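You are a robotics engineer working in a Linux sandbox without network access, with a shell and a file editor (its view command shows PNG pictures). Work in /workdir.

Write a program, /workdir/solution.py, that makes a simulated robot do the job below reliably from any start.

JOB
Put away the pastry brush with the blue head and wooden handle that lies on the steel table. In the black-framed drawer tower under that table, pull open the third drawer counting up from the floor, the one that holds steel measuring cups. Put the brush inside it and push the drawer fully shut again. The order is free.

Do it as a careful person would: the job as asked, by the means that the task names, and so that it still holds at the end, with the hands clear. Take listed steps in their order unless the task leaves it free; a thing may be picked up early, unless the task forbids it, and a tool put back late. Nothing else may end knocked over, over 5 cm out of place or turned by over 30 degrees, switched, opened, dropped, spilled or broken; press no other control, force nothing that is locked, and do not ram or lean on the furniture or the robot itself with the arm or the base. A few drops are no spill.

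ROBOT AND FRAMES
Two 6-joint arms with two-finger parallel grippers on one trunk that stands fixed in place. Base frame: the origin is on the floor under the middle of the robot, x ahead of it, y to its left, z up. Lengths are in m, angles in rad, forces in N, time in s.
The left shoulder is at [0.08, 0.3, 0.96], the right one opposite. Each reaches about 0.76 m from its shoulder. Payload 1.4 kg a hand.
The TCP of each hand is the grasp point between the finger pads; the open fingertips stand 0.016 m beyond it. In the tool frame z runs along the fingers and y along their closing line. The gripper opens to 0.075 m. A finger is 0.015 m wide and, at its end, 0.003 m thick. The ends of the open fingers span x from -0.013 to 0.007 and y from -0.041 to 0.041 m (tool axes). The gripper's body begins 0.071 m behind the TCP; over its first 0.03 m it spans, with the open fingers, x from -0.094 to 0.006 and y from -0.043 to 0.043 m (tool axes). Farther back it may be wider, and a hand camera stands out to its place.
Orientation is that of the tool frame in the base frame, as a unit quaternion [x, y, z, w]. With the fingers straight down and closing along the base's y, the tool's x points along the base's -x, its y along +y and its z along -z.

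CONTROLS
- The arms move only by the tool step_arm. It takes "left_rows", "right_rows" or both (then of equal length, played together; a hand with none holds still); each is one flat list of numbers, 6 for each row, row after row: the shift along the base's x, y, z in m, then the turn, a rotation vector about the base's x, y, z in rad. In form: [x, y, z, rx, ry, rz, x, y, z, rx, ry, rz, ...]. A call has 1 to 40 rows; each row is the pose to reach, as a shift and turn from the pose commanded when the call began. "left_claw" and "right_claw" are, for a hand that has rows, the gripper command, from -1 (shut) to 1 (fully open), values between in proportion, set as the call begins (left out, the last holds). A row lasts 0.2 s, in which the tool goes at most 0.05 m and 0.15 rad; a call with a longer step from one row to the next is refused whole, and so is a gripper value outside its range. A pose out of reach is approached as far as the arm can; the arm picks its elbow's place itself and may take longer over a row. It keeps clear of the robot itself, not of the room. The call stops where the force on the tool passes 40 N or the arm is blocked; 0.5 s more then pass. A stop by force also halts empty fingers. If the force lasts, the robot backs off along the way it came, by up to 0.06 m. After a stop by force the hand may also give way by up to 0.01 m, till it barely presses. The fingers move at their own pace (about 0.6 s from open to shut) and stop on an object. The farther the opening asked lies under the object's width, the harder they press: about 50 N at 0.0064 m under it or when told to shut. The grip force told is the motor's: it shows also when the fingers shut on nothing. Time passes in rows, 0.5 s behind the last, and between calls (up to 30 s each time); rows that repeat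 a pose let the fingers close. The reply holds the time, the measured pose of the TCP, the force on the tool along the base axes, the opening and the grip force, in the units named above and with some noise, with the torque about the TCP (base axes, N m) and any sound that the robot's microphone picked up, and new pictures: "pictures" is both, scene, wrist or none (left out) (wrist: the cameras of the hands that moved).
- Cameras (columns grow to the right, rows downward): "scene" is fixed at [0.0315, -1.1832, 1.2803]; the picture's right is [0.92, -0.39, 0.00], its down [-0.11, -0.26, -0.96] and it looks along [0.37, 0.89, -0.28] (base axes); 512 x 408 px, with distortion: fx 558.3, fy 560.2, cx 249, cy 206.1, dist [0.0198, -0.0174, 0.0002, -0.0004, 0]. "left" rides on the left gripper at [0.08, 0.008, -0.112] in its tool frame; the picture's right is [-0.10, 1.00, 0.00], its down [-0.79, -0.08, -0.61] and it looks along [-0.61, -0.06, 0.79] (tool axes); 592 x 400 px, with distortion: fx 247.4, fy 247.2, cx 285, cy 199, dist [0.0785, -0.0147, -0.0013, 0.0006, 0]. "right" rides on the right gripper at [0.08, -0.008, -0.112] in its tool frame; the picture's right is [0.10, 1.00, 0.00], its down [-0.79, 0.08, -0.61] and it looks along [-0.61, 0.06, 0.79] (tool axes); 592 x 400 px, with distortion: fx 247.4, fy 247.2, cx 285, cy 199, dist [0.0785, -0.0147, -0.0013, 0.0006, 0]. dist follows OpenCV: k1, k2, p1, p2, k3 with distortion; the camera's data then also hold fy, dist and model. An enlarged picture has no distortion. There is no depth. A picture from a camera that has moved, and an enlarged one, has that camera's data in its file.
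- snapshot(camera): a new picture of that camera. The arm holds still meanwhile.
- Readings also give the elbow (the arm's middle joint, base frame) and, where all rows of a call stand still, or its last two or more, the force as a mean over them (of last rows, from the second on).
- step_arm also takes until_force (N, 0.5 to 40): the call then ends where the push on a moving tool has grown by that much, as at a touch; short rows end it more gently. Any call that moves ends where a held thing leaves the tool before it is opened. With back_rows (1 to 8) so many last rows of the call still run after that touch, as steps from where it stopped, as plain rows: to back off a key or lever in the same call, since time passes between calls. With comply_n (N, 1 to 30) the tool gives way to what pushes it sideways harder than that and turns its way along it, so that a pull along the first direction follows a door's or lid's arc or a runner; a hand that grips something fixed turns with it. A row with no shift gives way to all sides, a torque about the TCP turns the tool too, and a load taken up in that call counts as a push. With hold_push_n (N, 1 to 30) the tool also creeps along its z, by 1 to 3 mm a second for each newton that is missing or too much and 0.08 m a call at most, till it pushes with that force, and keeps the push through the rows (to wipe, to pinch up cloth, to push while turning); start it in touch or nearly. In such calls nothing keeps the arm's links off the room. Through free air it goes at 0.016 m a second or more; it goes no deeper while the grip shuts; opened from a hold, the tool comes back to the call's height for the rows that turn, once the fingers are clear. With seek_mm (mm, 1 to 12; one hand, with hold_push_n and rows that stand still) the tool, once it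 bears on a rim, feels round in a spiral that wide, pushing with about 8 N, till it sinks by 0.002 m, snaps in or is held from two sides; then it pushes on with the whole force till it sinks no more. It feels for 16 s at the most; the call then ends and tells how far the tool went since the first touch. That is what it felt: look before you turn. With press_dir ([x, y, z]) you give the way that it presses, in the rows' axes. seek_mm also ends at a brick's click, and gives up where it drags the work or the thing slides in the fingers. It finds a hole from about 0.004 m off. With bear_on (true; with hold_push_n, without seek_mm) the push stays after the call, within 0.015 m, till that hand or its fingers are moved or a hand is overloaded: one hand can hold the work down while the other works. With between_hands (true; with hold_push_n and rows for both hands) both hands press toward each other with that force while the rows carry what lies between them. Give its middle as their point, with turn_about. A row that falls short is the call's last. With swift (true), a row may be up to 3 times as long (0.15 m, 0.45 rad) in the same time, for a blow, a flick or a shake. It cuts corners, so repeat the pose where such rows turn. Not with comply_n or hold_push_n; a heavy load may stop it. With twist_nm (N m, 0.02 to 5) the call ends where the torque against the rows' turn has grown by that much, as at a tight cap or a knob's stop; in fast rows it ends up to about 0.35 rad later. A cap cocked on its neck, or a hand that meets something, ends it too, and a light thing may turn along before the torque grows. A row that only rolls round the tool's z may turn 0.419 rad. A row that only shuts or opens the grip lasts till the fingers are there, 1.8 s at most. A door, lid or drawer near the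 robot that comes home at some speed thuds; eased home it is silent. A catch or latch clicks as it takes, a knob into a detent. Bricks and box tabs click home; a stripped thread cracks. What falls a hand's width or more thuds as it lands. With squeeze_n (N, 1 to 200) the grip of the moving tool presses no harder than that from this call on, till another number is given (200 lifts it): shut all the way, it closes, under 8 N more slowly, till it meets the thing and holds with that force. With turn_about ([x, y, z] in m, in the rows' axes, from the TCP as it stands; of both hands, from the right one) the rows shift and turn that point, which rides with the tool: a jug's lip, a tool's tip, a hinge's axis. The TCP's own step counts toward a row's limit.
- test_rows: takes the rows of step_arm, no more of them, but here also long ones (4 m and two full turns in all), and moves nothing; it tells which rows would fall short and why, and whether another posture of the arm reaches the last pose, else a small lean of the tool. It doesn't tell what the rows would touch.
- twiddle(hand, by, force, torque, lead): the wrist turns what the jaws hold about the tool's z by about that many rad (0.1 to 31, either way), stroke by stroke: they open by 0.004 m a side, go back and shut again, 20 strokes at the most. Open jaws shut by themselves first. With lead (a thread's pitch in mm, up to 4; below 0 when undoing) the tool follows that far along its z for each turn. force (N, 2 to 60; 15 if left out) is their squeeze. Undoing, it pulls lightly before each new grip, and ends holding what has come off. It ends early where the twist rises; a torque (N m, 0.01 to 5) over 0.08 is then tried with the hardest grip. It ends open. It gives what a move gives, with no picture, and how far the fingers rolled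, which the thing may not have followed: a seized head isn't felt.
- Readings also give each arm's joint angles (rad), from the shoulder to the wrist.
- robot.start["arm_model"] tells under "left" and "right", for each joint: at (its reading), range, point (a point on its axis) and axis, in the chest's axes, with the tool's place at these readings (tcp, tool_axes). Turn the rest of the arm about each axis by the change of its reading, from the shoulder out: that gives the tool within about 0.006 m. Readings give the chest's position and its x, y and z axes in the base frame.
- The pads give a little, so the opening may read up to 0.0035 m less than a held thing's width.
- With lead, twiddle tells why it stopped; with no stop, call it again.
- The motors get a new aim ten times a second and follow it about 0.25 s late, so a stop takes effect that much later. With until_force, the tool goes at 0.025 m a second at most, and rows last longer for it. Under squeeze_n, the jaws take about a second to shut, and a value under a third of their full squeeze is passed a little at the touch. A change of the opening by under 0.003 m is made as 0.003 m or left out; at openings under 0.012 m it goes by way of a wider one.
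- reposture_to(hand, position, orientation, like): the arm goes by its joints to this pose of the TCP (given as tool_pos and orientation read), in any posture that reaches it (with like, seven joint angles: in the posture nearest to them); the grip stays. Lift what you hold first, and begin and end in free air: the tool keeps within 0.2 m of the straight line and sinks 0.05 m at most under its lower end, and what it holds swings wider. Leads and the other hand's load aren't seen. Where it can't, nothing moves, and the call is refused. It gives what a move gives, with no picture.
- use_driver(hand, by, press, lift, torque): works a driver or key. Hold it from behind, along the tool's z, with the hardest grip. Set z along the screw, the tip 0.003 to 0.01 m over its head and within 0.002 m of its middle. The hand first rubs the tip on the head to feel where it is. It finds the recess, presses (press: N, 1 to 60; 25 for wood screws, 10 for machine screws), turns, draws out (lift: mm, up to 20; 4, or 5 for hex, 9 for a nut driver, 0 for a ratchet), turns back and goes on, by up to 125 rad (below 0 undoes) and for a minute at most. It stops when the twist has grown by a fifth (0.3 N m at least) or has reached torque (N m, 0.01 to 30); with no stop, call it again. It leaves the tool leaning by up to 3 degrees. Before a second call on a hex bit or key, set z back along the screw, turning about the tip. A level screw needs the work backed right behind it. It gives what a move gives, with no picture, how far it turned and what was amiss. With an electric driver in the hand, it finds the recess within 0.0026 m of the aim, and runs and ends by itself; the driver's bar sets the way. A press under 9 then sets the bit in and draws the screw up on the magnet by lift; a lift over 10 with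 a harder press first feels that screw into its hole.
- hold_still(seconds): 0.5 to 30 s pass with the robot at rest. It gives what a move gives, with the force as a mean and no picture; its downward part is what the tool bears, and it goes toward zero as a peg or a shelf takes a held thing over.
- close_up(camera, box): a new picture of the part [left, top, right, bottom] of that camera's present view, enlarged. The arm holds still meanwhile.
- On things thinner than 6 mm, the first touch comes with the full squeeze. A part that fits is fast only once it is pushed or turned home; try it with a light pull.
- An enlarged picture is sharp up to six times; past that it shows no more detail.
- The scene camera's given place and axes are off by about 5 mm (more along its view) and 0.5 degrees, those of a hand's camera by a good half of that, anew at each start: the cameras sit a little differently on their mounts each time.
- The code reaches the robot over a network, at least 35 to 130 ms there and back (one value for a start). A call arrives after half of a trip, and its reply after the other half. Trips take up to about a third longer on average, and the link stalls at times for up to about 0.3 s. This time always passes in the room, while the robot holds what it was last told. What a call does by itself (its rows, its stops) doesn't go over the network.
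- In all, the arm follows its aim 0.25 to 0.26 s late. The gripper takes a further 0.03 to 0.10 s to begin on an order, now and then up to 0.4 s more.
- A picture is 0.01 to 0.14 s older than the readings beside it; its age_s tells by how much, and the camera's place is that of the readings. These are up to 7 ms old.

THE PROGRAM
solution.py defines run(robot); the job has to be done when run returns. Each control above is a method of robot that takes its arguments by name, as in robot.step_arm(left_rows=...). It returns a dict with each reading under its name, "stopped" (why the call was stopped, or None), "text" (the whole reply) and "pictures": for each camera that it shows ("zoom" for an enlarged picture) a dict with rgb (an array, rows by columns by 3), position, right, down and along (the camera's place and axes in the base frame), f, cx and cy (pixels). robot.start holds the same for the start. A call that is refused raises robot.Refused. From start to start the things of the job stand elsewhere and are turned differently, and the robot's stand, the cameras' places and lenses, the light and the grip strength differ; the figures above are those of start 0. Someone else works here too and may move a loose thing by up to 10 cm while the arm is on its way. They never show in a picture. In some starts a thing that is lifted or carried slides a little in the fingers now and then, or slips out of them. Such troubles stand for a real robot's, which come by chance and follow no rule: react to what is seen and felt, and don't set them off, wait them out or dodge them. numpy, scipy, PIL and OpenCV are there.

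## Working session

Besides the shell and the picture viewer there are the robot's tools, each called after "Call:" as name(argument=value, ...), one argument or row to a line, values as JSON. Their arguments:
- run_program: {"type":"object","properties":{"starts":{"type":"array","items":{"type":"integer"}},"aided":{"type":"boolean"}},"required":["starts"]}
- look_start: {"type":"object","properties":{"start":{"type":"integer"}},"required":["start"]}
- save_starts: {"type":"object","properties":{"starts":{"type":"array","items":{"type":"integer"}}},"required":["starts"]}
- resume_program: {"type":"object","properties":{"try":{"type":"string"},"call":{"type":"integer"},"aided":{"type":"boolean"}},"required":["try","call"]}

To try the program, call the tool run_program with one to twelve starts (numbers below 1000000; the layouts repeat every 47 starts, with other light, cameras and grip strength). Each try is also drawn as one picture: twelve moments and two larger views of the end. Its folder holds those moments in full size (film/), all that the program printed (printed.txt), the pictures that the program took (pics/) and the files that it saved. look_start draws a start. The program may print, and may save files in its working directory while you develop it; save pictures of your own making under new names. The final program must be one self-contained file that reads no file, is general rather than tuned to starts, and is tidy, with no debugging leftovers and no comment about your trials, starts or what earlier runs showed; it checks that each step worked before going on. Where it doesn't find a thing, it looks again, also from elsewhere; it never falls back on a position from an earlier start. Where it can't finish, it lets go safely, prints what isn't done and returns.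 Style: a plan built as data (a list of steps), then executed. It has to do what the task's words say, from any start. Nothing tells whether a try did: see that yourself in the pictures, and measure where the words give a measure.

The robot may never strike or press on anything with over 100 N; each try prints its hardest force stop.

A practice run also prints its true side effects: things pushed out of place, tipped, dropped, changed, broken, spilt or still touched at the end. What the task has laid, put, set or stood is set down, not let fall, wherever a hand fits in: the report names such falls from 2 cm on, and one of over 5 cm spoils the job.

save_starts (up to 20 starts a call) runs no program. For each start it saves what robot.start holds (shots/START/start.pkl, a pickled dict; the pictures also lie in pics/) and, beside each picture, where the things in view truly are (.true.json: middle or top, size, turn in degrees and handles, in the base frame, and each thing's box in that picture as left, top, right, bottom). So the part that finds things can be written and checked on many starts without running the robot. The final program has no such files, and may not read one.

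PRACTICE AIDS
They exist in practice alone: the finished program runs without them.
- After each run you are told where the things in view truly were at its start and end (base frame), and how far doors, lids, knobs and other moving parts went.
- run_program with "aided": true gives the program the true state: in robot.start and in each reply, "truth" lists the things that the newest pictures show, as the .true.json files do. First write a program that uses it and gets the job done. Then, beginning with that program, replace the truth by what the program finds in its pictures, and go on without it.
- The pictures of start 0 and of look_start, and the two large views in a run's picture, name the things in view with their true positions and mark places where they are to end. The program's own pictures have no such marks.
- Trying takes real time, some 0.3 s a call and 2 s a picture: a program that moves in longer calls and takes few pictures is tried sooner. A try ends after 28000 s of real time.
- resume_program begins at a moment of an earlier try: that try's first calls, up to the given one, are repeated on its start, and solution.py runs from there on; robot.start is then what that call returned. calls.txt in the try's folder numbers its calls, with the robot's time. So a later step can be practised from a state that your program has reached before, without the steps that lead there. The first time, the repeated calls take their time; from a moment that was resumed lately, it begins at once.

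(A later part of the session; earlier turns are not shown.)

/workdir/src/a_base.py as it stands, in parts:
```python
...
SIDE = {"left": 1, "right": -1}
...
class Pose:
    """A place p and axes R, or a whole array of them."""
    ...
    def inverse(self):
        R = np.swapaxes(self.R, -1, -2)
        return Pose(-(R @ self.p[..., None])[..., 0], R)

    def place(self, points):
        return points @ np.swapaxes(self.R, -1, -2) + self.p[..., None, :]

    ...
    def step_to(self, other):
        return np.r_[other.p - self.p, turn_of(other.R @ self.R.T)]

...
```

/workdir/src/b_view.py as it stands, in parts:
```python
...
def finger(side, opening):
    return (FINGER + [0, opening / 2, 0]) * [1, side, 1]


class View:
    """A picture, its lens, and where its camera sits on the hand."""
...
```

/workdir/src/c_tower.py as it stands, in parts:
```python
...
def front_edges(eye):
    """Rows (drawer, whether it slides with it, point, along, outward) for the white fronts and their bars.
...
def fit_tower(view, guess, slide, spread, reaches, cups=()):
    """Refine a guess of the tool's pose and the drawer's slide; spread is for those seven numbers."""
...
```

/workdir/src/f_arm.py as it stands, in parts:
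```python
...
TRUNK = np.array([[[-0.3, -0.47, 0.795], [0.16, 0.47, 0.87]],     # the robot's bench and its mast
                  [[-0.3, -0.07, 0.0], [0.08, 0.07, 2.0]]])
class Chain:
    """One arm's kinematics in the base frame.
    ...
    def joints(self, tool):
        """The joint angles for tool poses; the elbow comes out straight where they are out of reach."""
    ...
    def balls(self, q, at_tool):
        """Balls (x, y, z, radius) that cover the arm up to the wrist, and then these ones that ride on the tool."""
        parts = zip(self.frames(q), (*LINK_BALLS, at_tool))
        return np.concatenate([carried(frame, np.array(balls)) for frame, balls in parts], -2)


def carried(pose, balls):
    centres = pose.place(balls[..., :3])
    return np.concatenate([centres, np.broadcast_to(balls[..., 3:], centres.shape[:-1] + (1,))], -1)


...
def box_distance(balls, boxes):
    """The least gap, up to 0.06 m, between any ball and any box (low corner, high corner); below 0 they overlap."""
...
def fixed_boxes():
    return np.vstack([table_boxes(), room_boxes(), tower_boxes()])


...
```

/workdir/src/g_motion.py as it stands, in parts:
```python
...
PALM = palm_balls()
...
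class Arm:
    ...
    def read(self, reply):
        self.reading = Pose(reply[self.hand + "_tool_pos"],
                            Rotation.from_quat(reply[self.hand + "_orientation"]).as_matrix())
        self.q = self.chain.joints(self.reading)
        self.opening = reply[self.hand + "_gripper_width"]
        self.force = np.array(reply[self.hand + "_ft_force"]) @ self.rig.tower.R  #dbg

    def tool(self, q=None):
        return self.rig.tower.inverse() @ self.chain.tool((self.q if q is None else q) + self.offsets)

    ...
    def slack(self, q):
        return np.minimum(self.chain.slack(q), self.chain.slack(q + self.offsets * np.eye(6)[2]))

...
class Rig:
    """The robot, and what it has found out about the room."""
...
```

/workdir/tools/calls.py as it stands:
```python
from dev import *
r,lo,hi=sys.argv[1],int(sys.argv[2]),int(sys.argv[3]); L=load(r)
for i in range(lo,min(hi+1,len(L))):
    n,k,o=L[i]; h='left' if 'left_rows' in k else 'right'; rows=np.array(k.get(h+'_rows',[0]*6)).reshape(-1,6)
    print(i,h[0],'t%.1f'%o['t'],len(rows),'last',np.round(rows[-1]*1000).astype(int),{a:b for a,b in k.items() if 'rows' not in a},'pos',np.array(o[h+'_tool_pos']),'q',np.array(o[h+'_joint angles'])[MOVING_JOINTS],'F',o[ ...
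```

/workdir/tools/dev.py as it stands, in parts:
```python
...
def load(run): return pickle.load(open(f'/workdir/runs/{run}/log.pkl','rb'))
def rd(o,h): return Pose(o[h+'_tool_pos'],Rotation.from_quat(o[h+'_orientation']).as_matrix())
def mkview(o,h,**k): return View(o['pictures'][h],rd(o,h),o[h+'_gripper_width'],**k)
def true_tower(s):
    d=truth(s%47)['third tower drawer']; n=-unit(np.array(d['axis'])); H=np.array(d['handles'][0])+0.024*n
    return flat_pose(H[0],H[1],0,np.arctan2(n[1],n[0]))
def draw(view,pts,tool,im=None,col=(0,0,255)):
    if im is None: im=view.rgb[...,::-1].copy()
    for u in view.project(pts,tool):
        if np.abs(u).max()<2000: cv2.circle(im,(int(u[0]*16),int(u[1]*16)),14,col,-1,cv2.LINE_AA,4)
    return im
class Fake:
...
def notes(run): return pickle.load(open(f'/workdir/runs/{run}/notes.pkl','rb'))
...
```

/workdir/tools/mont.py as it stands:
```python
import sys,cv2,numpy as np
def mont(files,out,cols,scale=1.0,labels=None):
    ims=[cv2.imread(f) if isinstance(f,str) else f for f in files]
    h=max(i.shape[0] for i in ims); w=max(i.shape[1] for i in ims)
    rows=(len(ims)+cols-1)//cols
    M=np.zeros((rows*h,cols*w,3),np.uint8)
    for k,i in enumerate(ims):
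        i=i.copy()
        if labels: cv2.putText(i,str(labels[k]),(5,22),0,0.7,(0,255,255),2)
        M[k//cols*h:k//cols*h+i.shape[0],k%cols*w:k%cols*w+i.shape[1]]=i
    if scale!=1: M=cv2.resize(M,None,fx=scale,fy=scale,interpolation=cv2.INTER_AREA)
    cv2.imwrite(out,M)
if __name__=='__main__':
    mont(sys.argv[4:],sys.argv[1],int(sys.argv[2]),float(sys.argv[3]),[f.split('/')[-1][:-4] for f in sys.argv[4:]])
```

```bash
cd /workdir/tools; ls ../runs/015_start119 ../runs/015_start119/film; python calls.py 015_start119 12 22; python calls.py 015_start119 30 39;  python calls.py 015_start119 104 110; cat > q.py <<'EOF'
from dev import *
r='015_start119'; L=load(r); N=notes(r)
for i in (18,20,36,108):
    n=[m for m in N if m['i']<=i][-1]; rig=Rig(Fake(L[0][2])); a=rig.arms[1]; a.read(L[i][2]); rig.tower=Pose(*n['tower']); a.offsets=n['off']
    B=a.chain.balls(a.q+a.offsets,PALM); Bt=carried(rig.tower.inverse(),B)
    print(i,'tool',a.tool().p,'q',a.q,'tower',rig.tower.p,np.degrees(rig.tower.yaw),'off',np.degrees(a.offsets))
    for j,b in enumerate(fixed_boxes()):
        g=box_distance(Bt[:,None],[b]); 
        if g.min()<0.04: print('   box',j,b.ravel(),'ball',g.argmin(),Bt[g.argmin()],'%.3f'%g.min())
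    for j,b in enumerate(TRUNK):
        g=box_distance(B[:,None],[b]); print('   trunk',j,g.argmin(),B[g.argmin()],'%.3f'%g.min())
    print('   slack',a.slack(a.q), a.chain.low, a.chain.high)
print(true_tower(119).p,np.degrees(true_tower(119).yaw))
EOF
python q.py
```

```text
../runs/015_start119:
calls.txt
film
film.png
log.pkl
notes.pkl
pics
printed.txt
solution.py

../runs/015_start119/film:
00_0s.png
01_19s.png
02_38s.png
03_57s.png
04_77s.png
05_95s.png
06_124s.png
07_151s.png
08_178s.png
09_214s.png
10_253s.png
11_286s.png
12 r t31.8 3 last [0 0 0 0 0 0] {'right_claw': -0.1466666666666666} pos [ 0.545 -0.139  0.677] q [ 0.41   1.143  1.998 -0.944  2.096  1.367] F [-1.9, -1.6, 2.9] w 0.0323 0.1  
13 r t34.6 11 last [ 131  -99  -68  594 -284 -457] {} pos [ 0.677 -0.235  0.612] q [ 0.166  1.684  1.227 -0.878  2.032  1.948] F [-3.6, 0.6, 3.6] w 0.0323 0.0  
14 r t35.4 1 last [0 0 0 0 0 0] {'pictures': 'wrist'} pos [ 0.677 -0.235  0.612] q [ 0.166  1.684  1.227 -0.878  2.032  1.948] F [-2.7, 0.4, 4.5] w 0.0323 0.2  
15 r t37.9 8 last [ 34 -19 -15  -1   5  -4] {} pos [ 0.713 -0.255  0.598] q [ 0.115  1.841  0.885 -0.705  1.988  1.932] F [2.0, 1.6, -3.3] w 0.0323 0.1  
16 r t39.1 10 last [21 -7 -9  0  2  1] {'until_force': 15} pos [ 0.712 -0.255  0.594] q [ 0.113  1.854  0.867 -0.695  1.986  1.932] F [1.1, 0.8, -3.0] w 0.0323 0.0 stopped in row 3 (right hand): the force on the tool changed 
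17 r t40.7 11 last [ 18  -9 -12  -3  11   1] {'until_force': 15} pos [ 0.713 -0.257  0.593] q [ 0.112  1.861  0.853 -0.679  1.984  1.932] F [5.4, 0.1, -3.7] w 0.0323 0.1 stopped in row 5 (right hand): the force on the tool changed 
18 r t42.3 11 last [ 17  -8 -11  -3   6   1] {'until_force': 15} pos [ 0.716 -0.256  0.593] q [ 0.112  1.878  0.817 -0.672  1.984  1.93 ] F [1.6, -0.1, -2.2] w 0.0323 0.0 stopped in row 5 (right hand): the force on the tool changed 
19 r t43.6 3 last [0 0 0 0 0 0] {'right_claw': -1.0} pos [ 0.717 -0.257  0.596] q [ 0.11   1.878  0.819 -0.684  1.988  1.932] F [3.7, -0.5, 0.2] w 0.0097 50.6  
20 r t44.8 25 last [-182  189  -10 -202 -180   -1] {} pos [ 0.717 -0.256  0.595] q [ 0.129  1.915  0.77  -0.703  2.054  1.916] F [4.9, 2.2, -0.1] w 0.0098 50.3 stopped in row 3 (right hand): the force on the tool passed  
21 r t46.1 3 last [0 0 0 0 0 0] {'right_claw': -0.1466666666666666} pos [ 0.716 -0.253  0.591] q [ 0.126  1.913  0.773 -0.688  2.023  1.927] F [3.0, 1.1, -4.5] w 0.0317 0.1  
22 r t48.3 8 last [-29  15  16  21  -3  14] {} pos [ 0.683 -0.243  0.598] q [ 0.147  1.752  1.129 -0.85   2.012  1.951] F [3.3, -0.2, -4.0] w 0.0317 0.0  
30 r t66.3 5 last [  3   8   6  -3 -22  11] {} pos [ 0.707 -0.251  0.592] q [ 0.113  1.831  0.915 -0.7    1.96   1.936] F [-2.8, -1.0, 2.8] w 0.0322 0.0  
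31 r t67.9 5 last [  4   0   7   1 -10   0] {} pos [ 0.708 -0.251  0.592] q [ 0.113  1.829  0.915 -0.698  1.96   1.936] F [0.3, 0.3, -2.0] w 0.0322 0.0  
32 r t69.5 5 last [ 2  0  4  1 -6  0] {} pos [ 0.708 -0.251  0.592] q [ 0.113  1.829  0.915 -0.7    1.958  1.936] F [1.3, -0.3, -1.9] w 0.0322 0.0  
33 r t71.0 5 last [ 1  0  2  3 -3 -1] {} pos [ 0.71  -0.25   0.596] q [ 0.115  1.829  0.906 -0.7    1.96   1.937] F [-0.5, 0.1, 0.8] w 0.0322 0.0  
34 r t73.5 14 last [ 15 -17 -21  -4  32 -12] {'until_force': 15} pos [ 0.715 -0.255  0.59 ] q [ 0.101  1.859  0.84  -0.644  1.936  1.936] F [6.7, -0.3, -6.9] w 0.0322 0.0 stopped in row 9 (right hand): the force on the tool changed 
35 r t75.0 9 last [ 13  -6  -8 -33 -18 -36] {'until_force': 15} pos [ 0.715 -0.256  0.589] q [ 0.101  1.866  0.826 -0.639  1.946  1.932] F [-0.4, 0.0, -0.7] w 0.0322 0.1 stopped in row 5 (right hand): the force on the tool changed 
36 r t76.5 9 last [ 12  -7  -7 -23 -19 -31] {'until_force': 15} pos [ 0.716 -0.26   0.586] q [ 0.101  1.894  0.789 -0.635  1.963  1.927] F [2.4, 0.9, -1.7] w 0.0322 0.7 stopped in row 5 (right hand): the force on the tool changed 
37 r t77.9 3 last [0 0 0 0 0 0] {'right_claw': -1.0} pos [ 0.719 -0.261  0.594] q [ 0.101  1.887  0.789 -0.656  1.974  1.922] F [3.3, 0.5, -0.7] w 0.0124 49.9  
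38 r t83.5 25 last [-183  191   -3 -204 -205   -8] {} pos [ 0.54  -0.078  0.589] q [ 0.672  1.848  1.311 -1.236  2.634  1.911] F [0.7, -1.6, 3.1] w 0.0102 49.6  
39 r t84.9 3 last [0 0 0 0 0 0] {'right_claw': -0.1466666666666666} pos [ 0.537 -0.07   0.588] q [ 0.686  1.854  1.306 -1.239  2.627  1.911] F [-1.0, -0.6, 3.9] w 0.0322 0.1  
104 r t244.1 3 last [0 0 0 0 0 0] {'right_claw': -1.0} pos [ 0.554 -0.079  0.588] q [ 0.635  1.836  1.304 -1.203  2.55   1.93 ] F [-2.5, -0.6, 3.9] w 0.0104 49.5  
105 r t249.7 25 last [ 165 -167    4  238  208  -13] {} pos [ 0.718 -0.245  0.591] q [ 0.133  1.862  0.791 -0.562  2.004  1.948] F [-10.6, 0.0, 8.6] w 0.0118 49.9  
106 r t251.5 14 last [ 24 -27  -1  21  15   1] {'until_force': 18} pos [ 0.723 -0.249  0.592] q [ 0.124  1.885  0.733 -0.539  2.     1.927] F [6.5, 0.6, -4.7] w 0.0116 49.5 stopped in row 6 (right hand): the force on the tool changed 
107 r t252.9 13 last [ 16 -25  -8  86  20  -7] {'until_force': 18} pos [ 0.724 -0.25   0.591] q [ 0.124  1.888  0.723 -0.531  2.004  1.916] F [3.9, 0.1, -3.3] w 0.0115 49.9 stopped in row 4 (right hand): the force on the tool changed 
108 r t254.5 12 last [ 16 -25  -7  98  15  -9] {'until_force': 18} pos [ 0.725 -0.251  0.591] q [ 0.12   1.899  0.705 -0.534  1.998  1.904] F [0.9, -0.7, -0.3] w 0.0114 49.8 stopped in row 5 (right hand): the force on the tool changed 
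109 r t255.9 3 last [0 0 0 0 0 0] {'right_claw': -0.1466666666666666} pos [ 0.724 -0.251  0.587] q [ 0.12   1.899  0.705 -0.513  1.997  1.911] F [1.6, 0.1, -2.8] w 0.0324 0.0  
110 r t258.1 8 last [-27  14  19  10  -2  -4] {} pos [ 0.692 -0.241  0.599] q [ 0.148  1.719  1.087 -0.695  2.021  1.937] F [6.9, 1.4, -8.5] w 0.0324 0.0  
18 tool [-0.037 -0.06   0.597] q [ 0.11   1.879  0.817 -0.672  0.412  1.932] tower [ 0.785 -0.237  0.   ] -44.34071713309442 off [ 0.415 -0.415  0.528 -0.563  0.656  1.102]
   trunk 0 0 [ 0.213 -0.282  0.919  0.04 ] 0.032
   trunk 1 0 [ 0.213 -0.282  0.919  0.04 ] 0.060
   slack 0.05017177383913885 [-2.583 -1.536  0.035 -1.536 -1.536 -2.059] [3.019 2.059 3.054 1.536 1.536 2.059]
20 tool [-0.037 -0.059  0.599] q [ 0.129  1.918  0.764 -0.7    0.483  1.916] tower [ 0.785 -0.237  0.   ] -44.34071713309442 off [ 0.415 -0.415  0.528 -0.563  0.656  1.102]
   trunk 0 0 [ 0.211 -0.279  0.913  0.04 ] 0.027
   trunk 1 0 [ 0.211 -0.279  0.913  0.04 ] 0.060
   slack 0.040901456581710814 [-2.583 -1.536  0.035 -1.536 -1.536 -2.059] [3.019 2.059 3.054 1.536 1.536 2.059]
36 tool [-0.037 -0.061  0.59 ] q [ 0.1    1.892  0.79  -0.637  0.392  1.928] tower [ 0.786 -0.238  0.   ] -44.27114042528322 off [ 0.436 -0.49   0.593 -0.595  0.487  0.863]
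   trunk 0 0 [ 0.212 -0.283  0.917  0.04 ] 0.030
   trunk 1 0 [ 0.212 -0.283  0.917  0.04 ] 0.060
   slack 0.04537523309974262 [-2.583 -1.536  0.035 -1.536 -1.536 -2.059] [3.019 2.059 3.054 1.536 1.536 2.059]
108 tool [-0.041 -0.047  0.595] q [ 0.121  1.9    0.704 -0.531  0.429  1.904] tower [ 0.788 -0.241  0.   ] -44.74918525764399 off [ 0.71  -0.435  0.723 -0.737  1.124  0.996]
   trunk 0 0 [ 0.211 -0.28   0.916  0.04 ] 0.029
   trunk 1 0 [ 0.211 -0.28   0.916  0.04 ] 0.060
   slack 0.031470781990577436 [-2.583 -1.536  0.035 -1.536 -1.536 -2.059] [3.019 2.059 3.054 1.536 1.536 2.059]
[ 0.784 -0.238  0.   ] -45.00000000000001
```

```bash
cd /workdir/tools; python - <<'EOF'
from dev import *
a=cv2.imread('/workdir/runs/015_start119/film/02_38s.png'); b=cv2.imread('/workdir/runs/015_start119/film/10_253s.png'); print(a.shape)
cv2.imwrite('/workdir/view/a.png',cv2.resize(np.hstack([a,b]),None,fx=1.5,fy=1.5))
import os
for d in sorted(glob.glob('/workdir/runs/01[2-5]*')):
    r=d.split('/')[-1]; L=load(r)
    Q=np.array([[i,*np.array(o[h+'_joint angles'])[[0,1,3]]] for i,(n,k,o) in enumerate(L) for h in SIDE]); j=Q[:,2].argmax()
    print(r,Q[j],[(i,round(L[i][2][('left' if 'left_rows' in L[i][1] else 'right')+'_joint angles'][1],2)) for i in range(len(L)) if L[i][2].get('stopped')])
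EOF
```

```text
(400, 640, 3)
012_start47 [18.     0.606  1.665  1.18 ] [(18, 1.67), (46, 0.26)]
012_start50 [95.     0.283  1.702  1.466] [(95, 1.7)]
012_start51 [16.     0.412  1.761  0.965] [(90, 1.75)]
012_start52 [15.     0.576  1.684  1.131] [(79, 1.04), (80, 1.02)]
013_start47 [66.     0.36   1.71   1.417] [(66, 1.71)]
013_start51 [84.     0.213  1.822  1.037] [(84, 1.82)]
013_start52 [24.     0.62   1.716  1.028] []
013_start72 [18.     0.04   1.937  0.648] [(536, 1.85)]
013_start80 [131.      0.375   1.714   1.433] [(29, 0.85), (130, 1.71)]
013_start82 [91.     0.096  1.838  0.834] [(91, 1.84)]
014_start52 [89.     0.262  1.719  1.412] [(89, 1.72)]
014_start54 [95.     0.344  1.709  1.419] [(93, 1.7), (94, 1.7), (95, 1.71)]
014_start72 [23.     0.037  1.927  0.689] [(16, 1.9), (23, 1.93), (108, 1.89), (109, 1.89), (110, 1.9)]
014_start82 [19.     0.192  1.81   0.833] [(97, 1.77)]
015_start119 [20.     0.129  1.915  0.77 ] [(16, 1.85), (17, 1.86), (18, 1.88), (20, 1.92), (34, 1.86), (35, 1.87), (36, 1.89), (106, 1.89), (107, 1.89), (108, 1.9), (116, 1.84), (117, 1.84), (118, 1.85)]
015_start50 [98.     0.274  1.714  1.447] [(95, 1.7), (96, 1.71), (97, 1.71)]
015_start67 [17.     0.244  1.799  0.843] [(77, 1.73)]
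015_start74 [16.     0.595  1.724  1.04 ] [(97, 1.7)]
015_start77 [105.      0.335   1.772   1.157] [(105, 1.77)]
015_start81 [106.      0.517   1.744   1.107] []
```

View /workdir/view/a.png

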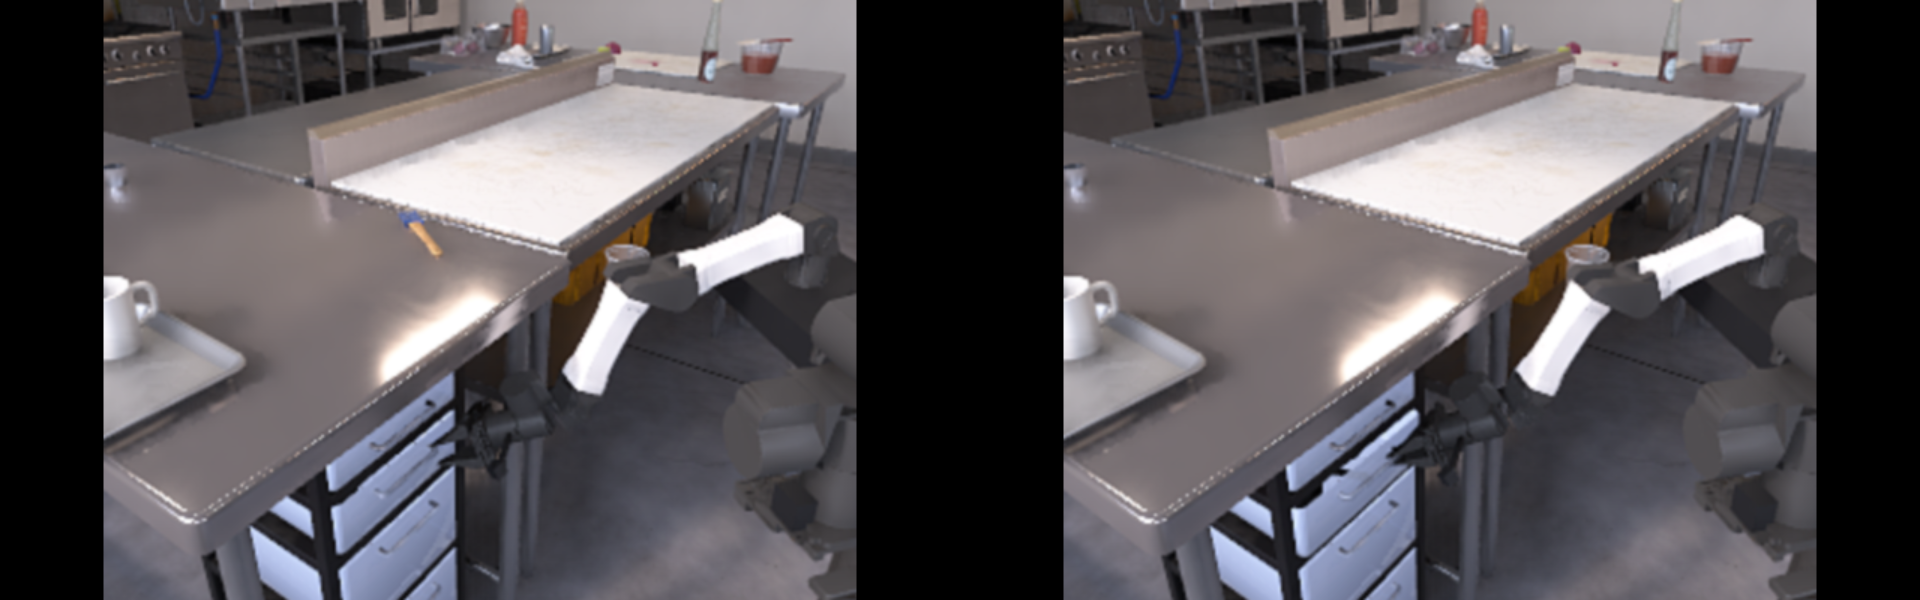

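```bash
cd /workdir; cp solution.py old/solution_015.py; sed -n 14,24p runs/015_start119/calls.txt | cut -c1-150; cat > solution.py <<'EOF'
import pickle
def run(robot):
    out=[robot.start]
    out.append(robot.snapshot(camera="right"))
    out.append(robot.snapshot(camera="scene"))
    out.append(robot.close_up(camera="right", box=[180,90,420,300]))
    pickle.dump(out,open('out.pkl','wb'))
EOF
cd tools; python notes.py 2 1.5 tower 015_start119:14:14 015_start119:111:112
```

```text
14 35.4 s step_arm
15 37.9 s step_arm
16 39.1 s step_arm
17 40.7 s step_arm
18 42.3 s step_arm
19 43.6 s step_arm
20 44.8 s step_arm
21 46.1 s step_arm
22 48.3 s step_arm
23 50.6 s step_arm
24 54.5 s step_arm
```

View /workdir/view/a.png

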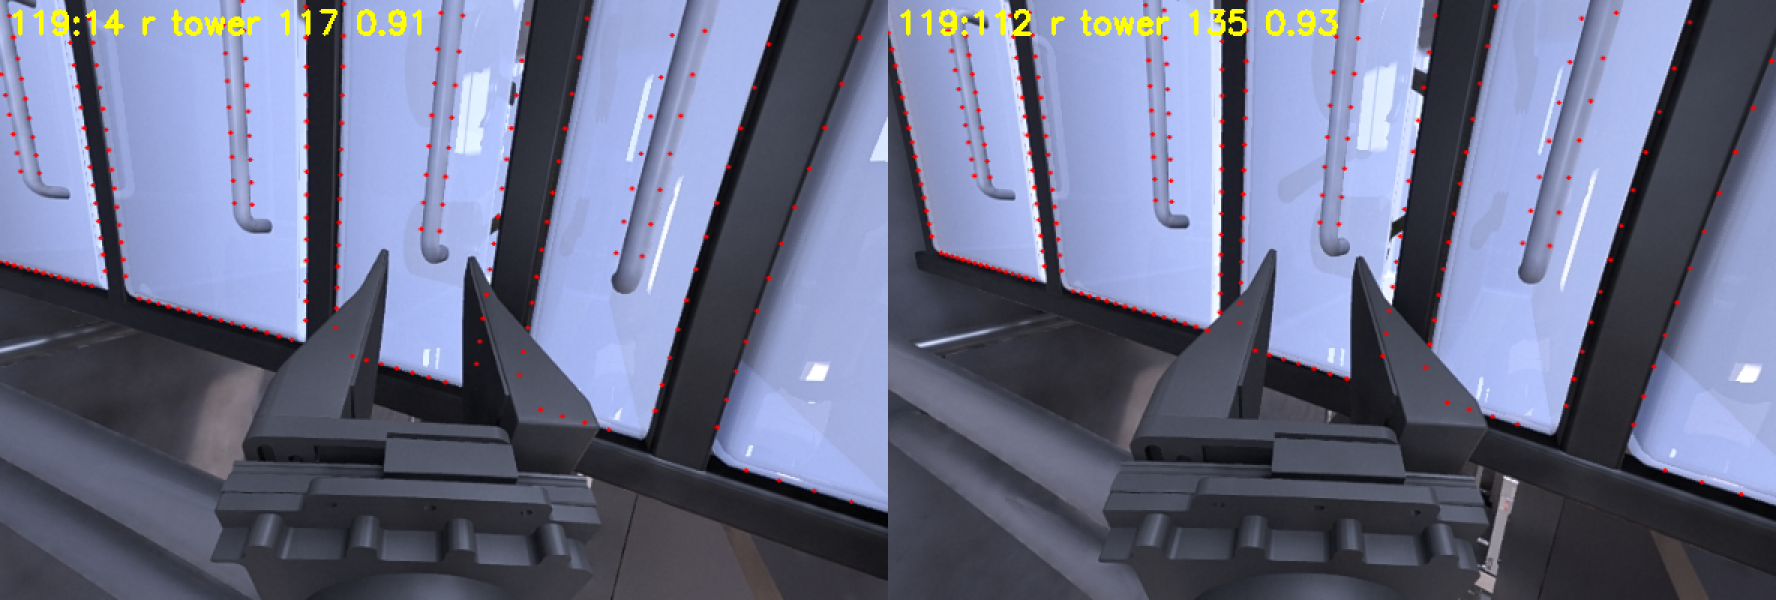

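Call:
resume_program(
  try="015_start119",
  call=18,
  aided=true,
)

```text
start 119: the program ran to its end; ended at 43 s after 3 calls; force stops 0; side effects: none; picture: runs/016_start119/film.png
truly, at the start (base frame, m): third tower drawer middle [0.91, -0.364, 0.541], slid to 0.0 (shut 0.0, open 0.27); pastry brush middle [0.711, -0.511, 0.906], turned -79.0 degrees; glass jar middle [0.474, -0.587, 0.58], turned -135.0 degrees
truly, at the end (base frame, m): third tower drawer middle [0.91, -0.364, 0.541], slid to 0.0 (shut 0.0, open 0.27); pastry brush middle [0.711, -0.511, 0.906], turned -79.0 degrees; measuring cup middle [0.853, -0.406, 0.544], turned -35.0 degrees; measuring cup middle [0.931, -0.3, 0.544], turned -37.0 degrees; fourth tower drawer middle [0.909, -0.363, 0.66], slid to 0.0 (shut 0.0, open 0.27); pastry brush middle [0.931, -0.3, 0.656], turned -41.0 degrees; top tower drawer middle [0.909, -0.363, 0.755], slid to 0.0 (shut 0.0, open 0.27); second tower drawer middle [0.91, -0.364, 0.357], slid to 0.0 (shut 0.0, open 0.27)
truly, parts that move: third tower drawer slides from 0 (shut) to 270 (open) mm: 0 at the start, 0 to 0 on the way, 0 at the end; fourth tower drawer slides from 0 (shut) to 270 (open) mm: 0 at the start, 0 to 0 on the way, 0 at the end; top tower drawer slides from 0 (shut) to 270 (open) mm: 0 at the start, 0 to 0 on the way, 0 at the end; second tower drawer slides from 0 (shut) to 270 (open) mm: 0 at the start, 0 to 0 on the way, 0 at the end
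```

```bash
cd /workdir/tools; ls ../runs/016_start119/pics; cat > q.py <<'EOF'
from dev import *
O=pickle.load(open('/workdir/runs/016_start119/out.pkl','rb'))
r='015_start119'; L=load(r); n=[m for m in notes(r) if m['i']<=18][-1]
rig=Rig(Fake(L[0][2])); a=rig.arms[1]; a.read(L[18][2]); rig.tower=Pose(*n['tower']); a.offsets=n['off']
v=View(O[1]['pictures']['right'],a.reading,a.opening); f=fit_tower(v,a.tool(),0,[0.015]*3+[0.04]*3+[1e-4],(20,14,10,8,6,4,3,2))
print(a.tool().p,f.tool.p,f.count,f.share,a.tool().step_to(f.tool)*np.repeat([1000,57.3],3)); print(f.tool.place(np.vstack([finger(s,a.opening)[:4] for s in (1,-1)])))
im=draw(v,front_edges((f.tool@v.mount).p)[:,2:5],f.tool)
z=O[3]['pictures']['zoom']['rgb'][...,::-1]; s=O[2]['pictures']['scene']['rgb'][...,::-1]
H=600; cv2.imwrite('/workdir/view/a.png',np.hstack([cv2.resize(x,(int(x.shape[1]*H/x.shape[0]),H)) for x in (im,z,s)]))
EOF
python q.py
```

```text
026_right.json
026_right.png
027_scene.json
027_scene.png
028_zoom.json
028_zoom.png
[-0.037 -0.06   0.597] [-0.044 -0.057  0.596] 77 0.7938144329896907 [-7.255  3.492 -0.975 -0.752 -0.138 -0.473]
[[-0.026 -0.044  0.605]
 [-0.025 -0.044  0.608]
 [-0.021 -0.058  0.603]
 [-0.02  -0.058  0.606]
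 [-0.04  -0.044  0.576]
 [-0.041 -0.044  0.573]
 [-0.035 -0.058  0.574]
 [-0.036 -0.058  0.571]]
```

View /workdir/view/a.png

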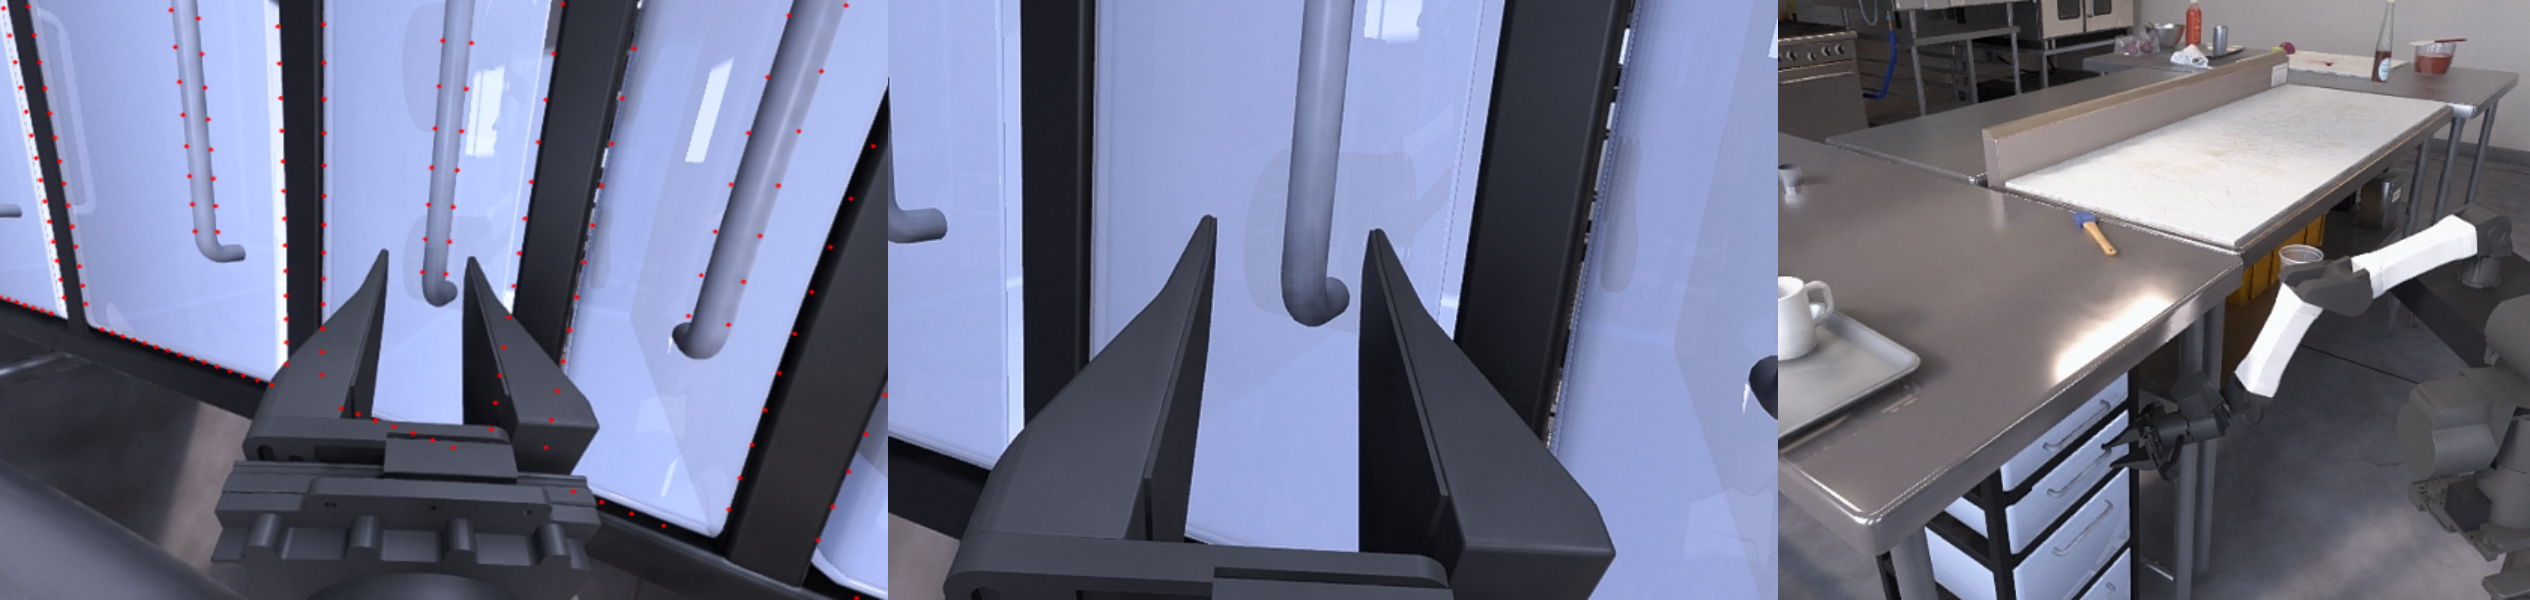

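```bash
cd /workdir/tools; cat > q.py <<'EOF'
from dev import *
def show(r,lo,hi):
    L=load(r); N=notes(r); print(r)
    for i in range(lo,hi):
        n=[m for m in N if m['i']<=i][-1]; k,o=L[i][1:]; h='left' if 'left_rows' in k else 'right'
        ch=Chain(L[0][2],h); q=ch.joints(rd(o,h)); T=Pose(*n['tower']); t=T.inverse()@ch.tool(q+n['off'])
        d=[x['now'] for x in o.get('truth',[]) if x['name']=='third tower drawer']
        print(' ',i,len(k[h+'_rows'])//6,{a:b for a,b in k.items() if 'rows' not in a},'tip',t.place(np.array([[0,0,0.016]]))[0],'true',d,'F',np.array(o[h+'_ft_force'])@T.R,'q',q,o.get('sound',''),(o['stopped'] or '')[:18])
show('015_start119',103,122); show('014_start72',12,26); show('014_start72',106,113)
EOF
python q.py
```

```text
015_start119
  103 10 {'until_force': 15} tip [-0.271 -0.044  0.588] true [0.2522] F [-2.06  -2.183  4.   ] q [ 0.636  1.836  1.304 -1.191  0.975  1.95 ]  
  104 3 {'right_claw': -1.0} tip [-0.27  -0.044  0.59 ] true [0.252] F [-1.353 -2.186  3.9  ] q [ 0.636  1.837  1.301 -1.201  0.981  1.93 ]  
  105 25 {} tip [-0.037 -0.042  0.587] true [0.0193] F [-7.528 -7.462  8.6  ] q [ 0.133  1.862  0.787 -0.56   0.433  1.948]  
  106 14 {'until_force': 18} tip [-0.03  -0.042  0.588] true [0.0117] F [ 4.194  5.002 -4.7  ] q [ 0.124  1.884  0.734 -0.538  0.428  1.928]  stopped in row 6 (
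  107 13 {'until_force': 18} tip [-0.029 -0.042  0.588] true [0.0106] F [ 2.699  2.817 -3.3  ] q [ 0.123  1.888  0.724 -0.53   0.431  1.916]  stopped in row 4 (
  108 12 {'until_force': 18} tip [-0.028 -0.041  0.588] true [0.0088] F [ 1.132  0.136 -0.3  ] q [ 0.121  1.9    0.704 -0.531  0.429  1.904]  stopped in row 5 (
  109 3 {'right_claw': -0.1466666666666666} tip [-0.029 -0.043  0.584] true [0.0079] F [ 1.066  1.197 -2.8  ] q [ 0.121  1.901  0.702 -0.511  0.425  1.912]  
  110 8 {} tip [-0.059 -0.059  0.596] true [0.0081] F [ 3.915  5.852 -8.5  ] q [ 0.148  1.717  1.09  -0.695  0.448  1.936]  
  111 6 {} tip [-0.083 -0.067  0.609] true [0.0081] F [ 2.556  2.393 -5.   ] q [ 0.173  1.627  1.297 -0.818  0.438  2.025]  
  112 1 {'pictures': 'wrist'} tip [-0.083 -0.067  0.609] true [0.0081] F [ 2.412  1.828 -4.1  ] q [ 0.173  1.627  1.298 -0.818  0.438  2.025]  
  113 3 {'right_claw': -0.9466666666666667} tip [-0.083 -0.066  0.609] true [0.0081] F [ 1.564  1.832 -3.4  ] q [ 0.172  1.627  1.298 -0.819  0.436  2.026]  
  114 6 {} tip [-0.078 -0.123  0.609] true [0.0081] F [1.988 1.83  0.2  ] q [ 0.196  1.641  1.41  -0.978  0.733  1.971]  
  115 9 {} tip [-0.02  -0.116  0.591] true [0.0073] F [-4.323 -2.315  5.7  ] q [ 0.102  1.796  1.061 -0.82   0.655  1.918]  
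  116 13 {'until_force': 18} tip [-0.013 -0.114  0.583] true [-0.0] F [ 1.85   2.679 -3.7  ] q [ 0.091  1.843  0.975 -0.78   0.638  1.914]  stopped in row 8 (
  117 12 {'until_force': 18} tip [-0.013 -0.114  0.582] true [-0.0] F [ 0.846 -0.569 -1.1  ] q [ 0.09   1.847  0.97  -0.78   0.636  1.904]  stopped in row 5 (
  118 12 {'until_force': 18} tip [-0.013 -0.114  0.581] true [-0.0] F [ 0.705 -0.569 -1.3  ] q [ 0.089  1.848  0.968 -0.777  0.633  1.904]  stopped in row 4 (
  119 3 {'right_claw': -0.9466666666666667} tip [-0.013 -0.114  0.581] true [-0.0] F [-0.986  0.853 -1.   ] q [ 0.089  1.848  0.968 -0.777  0.633  1.904]  
  120 8 {} tip [-0.046 -0.119  0.592] true [-0.0] F [ 2.694  1.544 -3.9  ] q [ 0.136  1.734  1.221 -0.897  0.663  1.931]  
  121 6 {} tip [-0.073 -0.128  0.607] true [-0.0] F [ 2.907  1.897 -2.8  ] q [ 0.182  1.649  1.405 -0.985  0.727  1.954]  
014_start72
  12 3 {'right_claw': -0.1466666666666666} tip [-0.223 -0.09   0.672] true [0.0] F [-0.512 -1.479  2.8  ] q [ 0.402  1.148  1.986 -0.942  0.518  1.364]  
  13 11 {} tip [-0.057 -0.074  0.615] true [0.0] F [-2.716 -2.515  3.8  ] q [ 0.065  1.603  1.301 -0.806  0.163  2.006]  
  14 1 {'pictures': 'wrist'} tip [-0.06  -0.073  0.615] true [0.0] F [-2.379 -3.576  3.   ] q [ 0.065  1.604  1.301 -0.806  0.163  2.006]  
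  15 7 {} tip [-0.028 -0.062  0.595] true [0.0] F [-3.159 -3.779  5.1  ] q [ 0.032  1.762  0.986 -0.653  0.138  1.997]  
  16 9 {} tip [-0.018 -0.048  0.583] true [-0.0] F [-0.644 -0.628 -0.3  ] q [ 0.035  1.897  0.718 -0.523  0.133  1.993]  stopped in row 8 (
  17 3 {'right_claw': -0.1466666666666666} tip [-0.018 -0.048  0.583] true [-0.0] F [-0.222 -0.775  1.3  ] q [ 0.035  1.898  0.717 -0.523  0.133  1.993]  
  18 8 {} tip [-0.044 -0.069  0.594] true [0.0006] F [ 3.353  2.291 -5.3  ] q [ 0.045  1.712  1.119 -0.723  0.142  2.002]  
  19 3 {'right_claw': -0.1466666666666666} tip [-0.044 -0.069  0.594] true [0.0006] F [ 3.279  2.08  -5.1  ] q [ 0.045  1.712  1.119 -0.723  0.142  2.002]  
  20 4 {} tip [-0.056 -0.079  0.613] true [0.0006] F [ 2.35   1.314 -4.   ] q [ 0.051  1.602  1.309 -0.806  0.148  2.006]  
  21 1 {'pictures': 'wrist'} tip [-0.059 -0.075  0.615] true [0.0006] F [ 2.287  2.238 -3.4  ] q [ 0.051  1.602  1.309 -0.806  0.148  2.006]  
  22 9 {} tip [-0.032 -0.054  0.599] true [0.0006] F [-3.988 -2.645  4.3  ] q [ 0.035  1.757  0.984 -0.645  0.125  1.996]  
  23 9 {} tip [-0.02  -0.044  0.584] true [-0.0] F [ 0.713  0.558 -2.   ] q [ 0.036  1.927  0.69  -0.557  0.141  1.991]  stopped in row 9 (
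  24 3 {'right_claw': -0.1466666666666666} tip [-0.02  -0.043  0.584] true [-0.0] F [-1.703 -0.548  0.5  ] q [ 0.037  1.927  0.689 -0.557  0.142  1.991]  
  25 8 {} tip [-0.046 -0.065  0.592] true [0.0006] F [ 2.866  3.505 -5.   ] q [ 0.047  1.733  1.093 -0.725  0.154  2.   ]  
014_start72
  106 3 {'right_claw': -1.0} tip [-0.286 -0.044  0.591] true [0.2653] F [-2.356 -2.311  3.9  ] q [ 0.682  1.825  1.323 -1.18   1.034  1.974]  
  107 26 {} tip [-0.037 -0.044  0.588] true [0.0171] F [-5.343 -4.121  6.1  ] q [ 0.126  1.835  0.833 -0.565  0.405  1.97 ]  
  108 14 {'until_force': 18} tip [-0.019 -0.043  0.589] true [0.0001] F [-2.63 -1.46  1.6 ] q [ 0.105  1.891  0.689 -0.478  0.404  1.947]  stopped in row 8 (
  109 10 {'until_force': 18} tip [-0.019 -0.043  0.589] true [-0.0] F [ 4.16   6.183 -6.1  ] q [ 0.107  1.892  0.684 -0.476  0.41   1.947]  stopped in row 3 (
  110 10 {'until_force': 18} tip [-0.019 -0.043  0.589] true [0.0001] F [-2.707 -2.096  1.7  ] q [ 0.109  1.895  0.682 -0.476  0.418  1.944]  stopped in row 5 (
  111 3 {'right_claw': -0.1466666666666666} tip [-0.02  -0.043  0.589] true [0.0001] F [-1.203 -0.059  1.2  ] q [ 0.106  1.893  0.685 -0.477  0.403  1.945]  
  112 8 {} tip [-0.049 -0.058  0.598] true [0.0003] F [ 3.344  2.16  -4.4  ] q [ 0.129  1.713  1.064 -0.652  0.414  1.968]  
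```

```bash
cd /workdir/tools; cat > q.py <<'EOF'
from dev import *
for d in sorted(glob.glob('/workdir/runs/01[2-5]*')):
    r=d.split('/')[-1]; L=load(r); N=notes(r); s=int(r.split('start')[1]); TT=true_tower(s)
    for i in range(1,len(L)):
        k,o=L[i][1:]; h='left' if 'left_rows' in k else 'right'
        if k.get('until_force')==18 and L[i-1][1].get('until_force') is None:
            for j in (i-1,i):
                o=L[j][2]; n=[m for m in N if m['i']<=j][-1]
                ch=Chain(L[0][2],h); q=ch.joints(rd(o,h)); T=Pose(*n['tower']); t=T.inverse()@ch.tool(q+n['off']); w=o[h+'_gripper_width']
                dd=[x['now'] for x in o.get('truth',[]) if x['name']=='third tower drawer']
                tips=np.vstack([finger(s_,w)[:4] for s_ in (1,-1)])
                print(r,j,h[0],'w %.3f'%w,'tip-front %.1f'%((t.place(tips)[:,0].max()+dd[0])*1000) if dd else '','raw %.1f'%(((TT.inverse()@rd(o,h)).place(tips)[:,0].max()+dd[0])*1000) if dd else '',dd,'tower err',(TT.inverse()@T).p[:2]*1000,'elbow %.2f'%q[2],'F',np.array(o[h+'_ft_force'])@T.R,(o['stopped'] or '')[:18])
            nx=[m for m in N if m['i']>i and m['tag']=='tower']
            if nx: print('      next sight',(Pose(*nx[0]['tool']).step_to(Pose(*nx[0]['fit'])))*np.repeat([1000,57.3],3),'%.4f'%nx[0]['fslide'])
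EOF
python q.py
```

```text
013_start47 65 l w 0.001 tip-front -5.9 raw -5.5 [0.0188] tower err [-2.446 -5.841] elbow 1.54 F [-4.1   -0.026  4.1  ] 
013_start47 66 l w 0.001 tip-front -6.0 raw -5.7 [-0.0] tower err [-2.446 -5.841] elbow 1.42 F [ 1.304 -0.692 -1.4  ] stopped in row 11 
      next sight [-3.567 -0.809  0.109 -0.045  0.337  0.517] 0.0017
013_start51 83 l w 0.002 tip-front 4.0 raw 7.8 [0.0285] tower err [13.439  4.618] elbow 1.26 F [-3.802 -0.27   4.9  ] 
013_start51 84 l w 0.002 tip-front 4.9 raw 9.0 [-0.0] tower err [13.439  4.618] elbow 1.04 F [-1.994  0.816  0.6  ] stopped in row 13 
      next sight [-8.384  7.194 -1.514  0.744 -1.283  1.175] 0.0010
013_start72 535 r w 0.013 tip-front -11.4 raw -4.9 [0.018] tower err [1.391 1.049] elbow 0.87 F [-8.465 -8.079 10.6  ] 
013_start72 536 r w 0.012 tip-front -12.2 raw -5.7 [0.014] tower err [1.391 1.049] elbow 0.84 F [ 3.984  3.793 -4.6  ] stopped in row 6 (
      next sight [-2.085  1.047 -0.206 -0.127 -0.125 -0.269] 0.0162
013_start80 129 l w 0.001 tip-front -7.4 raw -8.6 [0.0154] tower err [-8.107 -0.673] elbow 1.54 F [-3.7    1.201  4.   ] 
013_start80 130 l w 0.001 tip-front -7.7 raw -9.1 [-0.0] tower err [-8.107 -0.673] elbow 1.43 F [ 0.7 -0.8  0.2] stopped in row 11 
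      next sight [ 1.472 -3.679 -2.25  -0.156  0.648  0.126] 0.0015
013_start82 90 l w 0.002 tip-front 4.3 raw 4.3 [0.0227] tower err [-2.137 -1.503] elbow 1.06 F [-1.197 -0.706  0.1  ] 
013_start82 91 l w 0.003 tip-front 3.9 raw 3.9 [-0.0] tower err [-2.137 -1.503] elbow 0.83 F [-5.498 -0.525  3.9  ] stopped in row 10 
      next sight [-4.529 -3.67  -0.189  0.378 -0.391  1.412] 0.0016
014_start52 88 l w 0.002 tip-front -1.9 raw 1.5 [0.0224] tower err [11.362 -0.959] elbow 1.55 F [-3.396  0.625  4.1  ] 
014_start52 89 l w 0.002 tip-front -3.3 raw 0.7 [-0.0] tower err [11.362 -0.959] elbow 1.41 F [ 0.101  0.099 -0.9  ] stopped in row 12 
      next sight [-3.459 -1.621  1.652  0.464 -0.246  0.614] 0.0015
014_start54 92 l w 0.001 tip-front -5.3 raw -1.1 [0.0181] tower err [3.84  4.528] elbow 1.55 F [-2.586  1.036  3.6  ] 
014_start54 93 l w 0.001 tip-front -6.6 raw -2.2 [-0.0] tower err [3.84  4.528] elbow 1.43 F [ 0.994 -0.414 -1.8  ] stopped in row 10 
      next sight [-2.284 -3.889 -1.801  0.367  0.371  0.616] 0.0011
014_start72 107 r w 0.011 tip-front -13.0 raw -5.8 [0.0171] tower err [3.337 0.37 ] elbow 0.83 F [-5.343 -4.121  6.1  ] 
014_start72 108 r w 0.011 tip-front -12.8 raw -5.6 [0.0001] tower err [3.337 0.37 ] elbow 0.69 F [-2.63 -1.46  1.6 ] stopped in row 8 (
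      next sight [-0.721  1.219 -0.902 -0.302 -0.161 -0.25 ] 0.0019
014_start82 96 l w 0.003 tip-front 0.1 raw 4.1 [0.0221] tower err [1.003 0.677] elbow 1.09 F [-7.6   -0.123  4.9  ] 
014_start82 97 l w 0.003 tip-front 0.3 raw 3.9 [-0.0] tower err [1.003 0.677] elbow 0.88 F [-4.4   -0.113  2.6  ] stopped in row 11 
      next sight [-4.067 -2.509 -0.763  0.422 -0.483  1.203] 0.0018
015_start119 105 r w 0.012 tip-front -11.0 raw -2.4 [0.0193] tower err [4.995 0.293] elbow 0.79 F [-7.528 -7.462  8.6  ] 
015_start119 106 r w 0.012 tip-front -11.8 raw -3.2 [0.0117] tower err [4.995 0.293] elbow 0.73 F [ 4.194  5.002 -4.7  ] stopped in row 6 (
      next sight [-0.093 -1.669 -0.442 -0.141 -0.168 -0.36 ] 0.0097
015_start119 115 r w 0.003 tip-front -9.6 raw -0.7 [0.0073] tower err [4.725 0.296] elbow 1.06 F [-4.323 -2.315  5.7  ] 
015_start119 116 r w 0.003 tip-front -10.3 raw -1.5 [-0.0] tower err [4.725 0.296] elbow 0.97 F [ 1.85   2.679 -3.7  ] stopped in row 8 (
      next sight [-0.052  1.023 -1.308 -0.125 -0.384 -0.59 ] 0.0011
015_start50 94 r w 0.001 tip-front -6.1 raw -4.3 [0.0187] tower err [-2.703  3.201] elbow 1.58 F [-4.406 -0.333  4.4  ] 
015_start50 95 r w 0.001 tip-front -7.4 raw -5.5 [-0.0] tower err [-2.703  3.201] elbow 1.46 F [0.608 0.491 0.5  ] stopped in row 11 
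      next sight [-2.076 -0.092 -2.02   0.311  0.511 -0.46 ] 0.0020
015_start67 76 l w 0.003 tip-front -4.4 raw -2.3 [0.0149] tower err [ 0.64  -2.521] elbow 1.09 F [-7.005  0.653  5.1  ] 
015_start67 77 l w 0.003 tip-front -4.5 raw -2.5 [-0.0] tower err [ 0.64  -2.521] elbow 0.95 F [-6.803  0.454  4.4  ] stopped in row 7 (
      next sight [-6.362 -6.733 -2.014  0.63  -0.628  1.905] 0.0016
015_start74 96 l w 0.001 tip-front -0.8 raw -3.2 [0.0165] tower err [7.893 4.354] elbow 1.29 F [-4.097  0.432  4.3  ] 
015_start74 97 l w 0.001 tip-front -1.1 raw -3.3 [-0.0] tower err [7.893 4.354] elbow 1.17 F [ 0.499 -0.104 -0.7  ] stopped in row 9 (
      next sight [ 3.235  7.021 -1.017  0.012 -0.657  0.447] 0.0013
015_start77 104 l w 0.003 tip-front -0.5 raw -6.1 [0.0216] tower err [-7.035  2.618] elbow 1.32 F [-5.296  0.282  4.9  ] 
015_start77 105 l w 0.003 tip-front -1.4 raw -7.2 [-0.0] tower err [-7.035  2.618] elbow 1.16 F [ 1.097 -0.217 -1.8  ] stopped in row 10 
      next sight [ 0.368 -5.492  3.321  0.145 -0.01   0.224] 0.0015
015_start81 105 l w 0.002 tip-front 12.1 raw 7.3 [0.0367] tower err [-4.145  5.628] elbow 1.33 F [-4.707 -0.542  3.3  ] 
015_start81 106 l w 0.002 tip-front 13.9 raw 9.1 [-0.0] tower err [-4.145  5.628] elbow 1.10 F [-4.107 -0.55   2.6  ] 
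      next sight [-0.989  3.073 -3.746  0.906 -1.561 -0.15 ] 0.0035
```

```bash
cd /workdir; cat > solution.py <<'EOF'
import numpy as np
def run(robot):
    h='right'
    def show(tag,o):
        print(tag,'t',o['t'],np.round(o[h+'_tool_pos'],4),np.round(o[h+'_orientation'],3),o[h+'_ft_force'],o[h+'_gripper_width'],[t['now'] for t in o.get('truth',[]) if t['name']=='third tower drawer'],'stopped:',o.get('stopped'))
        print('    ',' | '.join(l for l in o.get('text','').split('\n') if not l.startswith(('left','right_tool','right_ori','right_joint','right_elbow','chest','truth','right_mom')))[:600])
    show('start',robot.start)
    bar=robot.start[h+'_gripper_width']<0.02
    k=dict(hold_push_n=10,press_dir=[0.707,-0.707,0]) if bar else dict(hold_push_n=4)
    show('push',robot.step_arm(right_rows=[0]*6*15,**k))
    show('still',robot.step_arm(right_rows=[0]*6*2))
    show('push',robot.step_arm(right_rows=[0]*6*5,**k))
    show('claw',robot.step_arm(right_rows=[0]*6*3,right_claw=-0.15 if bar else -1))
    show('back',robot.step_arm(right_rows=[-0.007,0.007,0,0,0,0,-0.014,0.014,0,0,0,0,-0.021,0.021,0,0,0,0,-0.021,0.021,0,0,0,0]))
EOF
```

```text
(no output)
```

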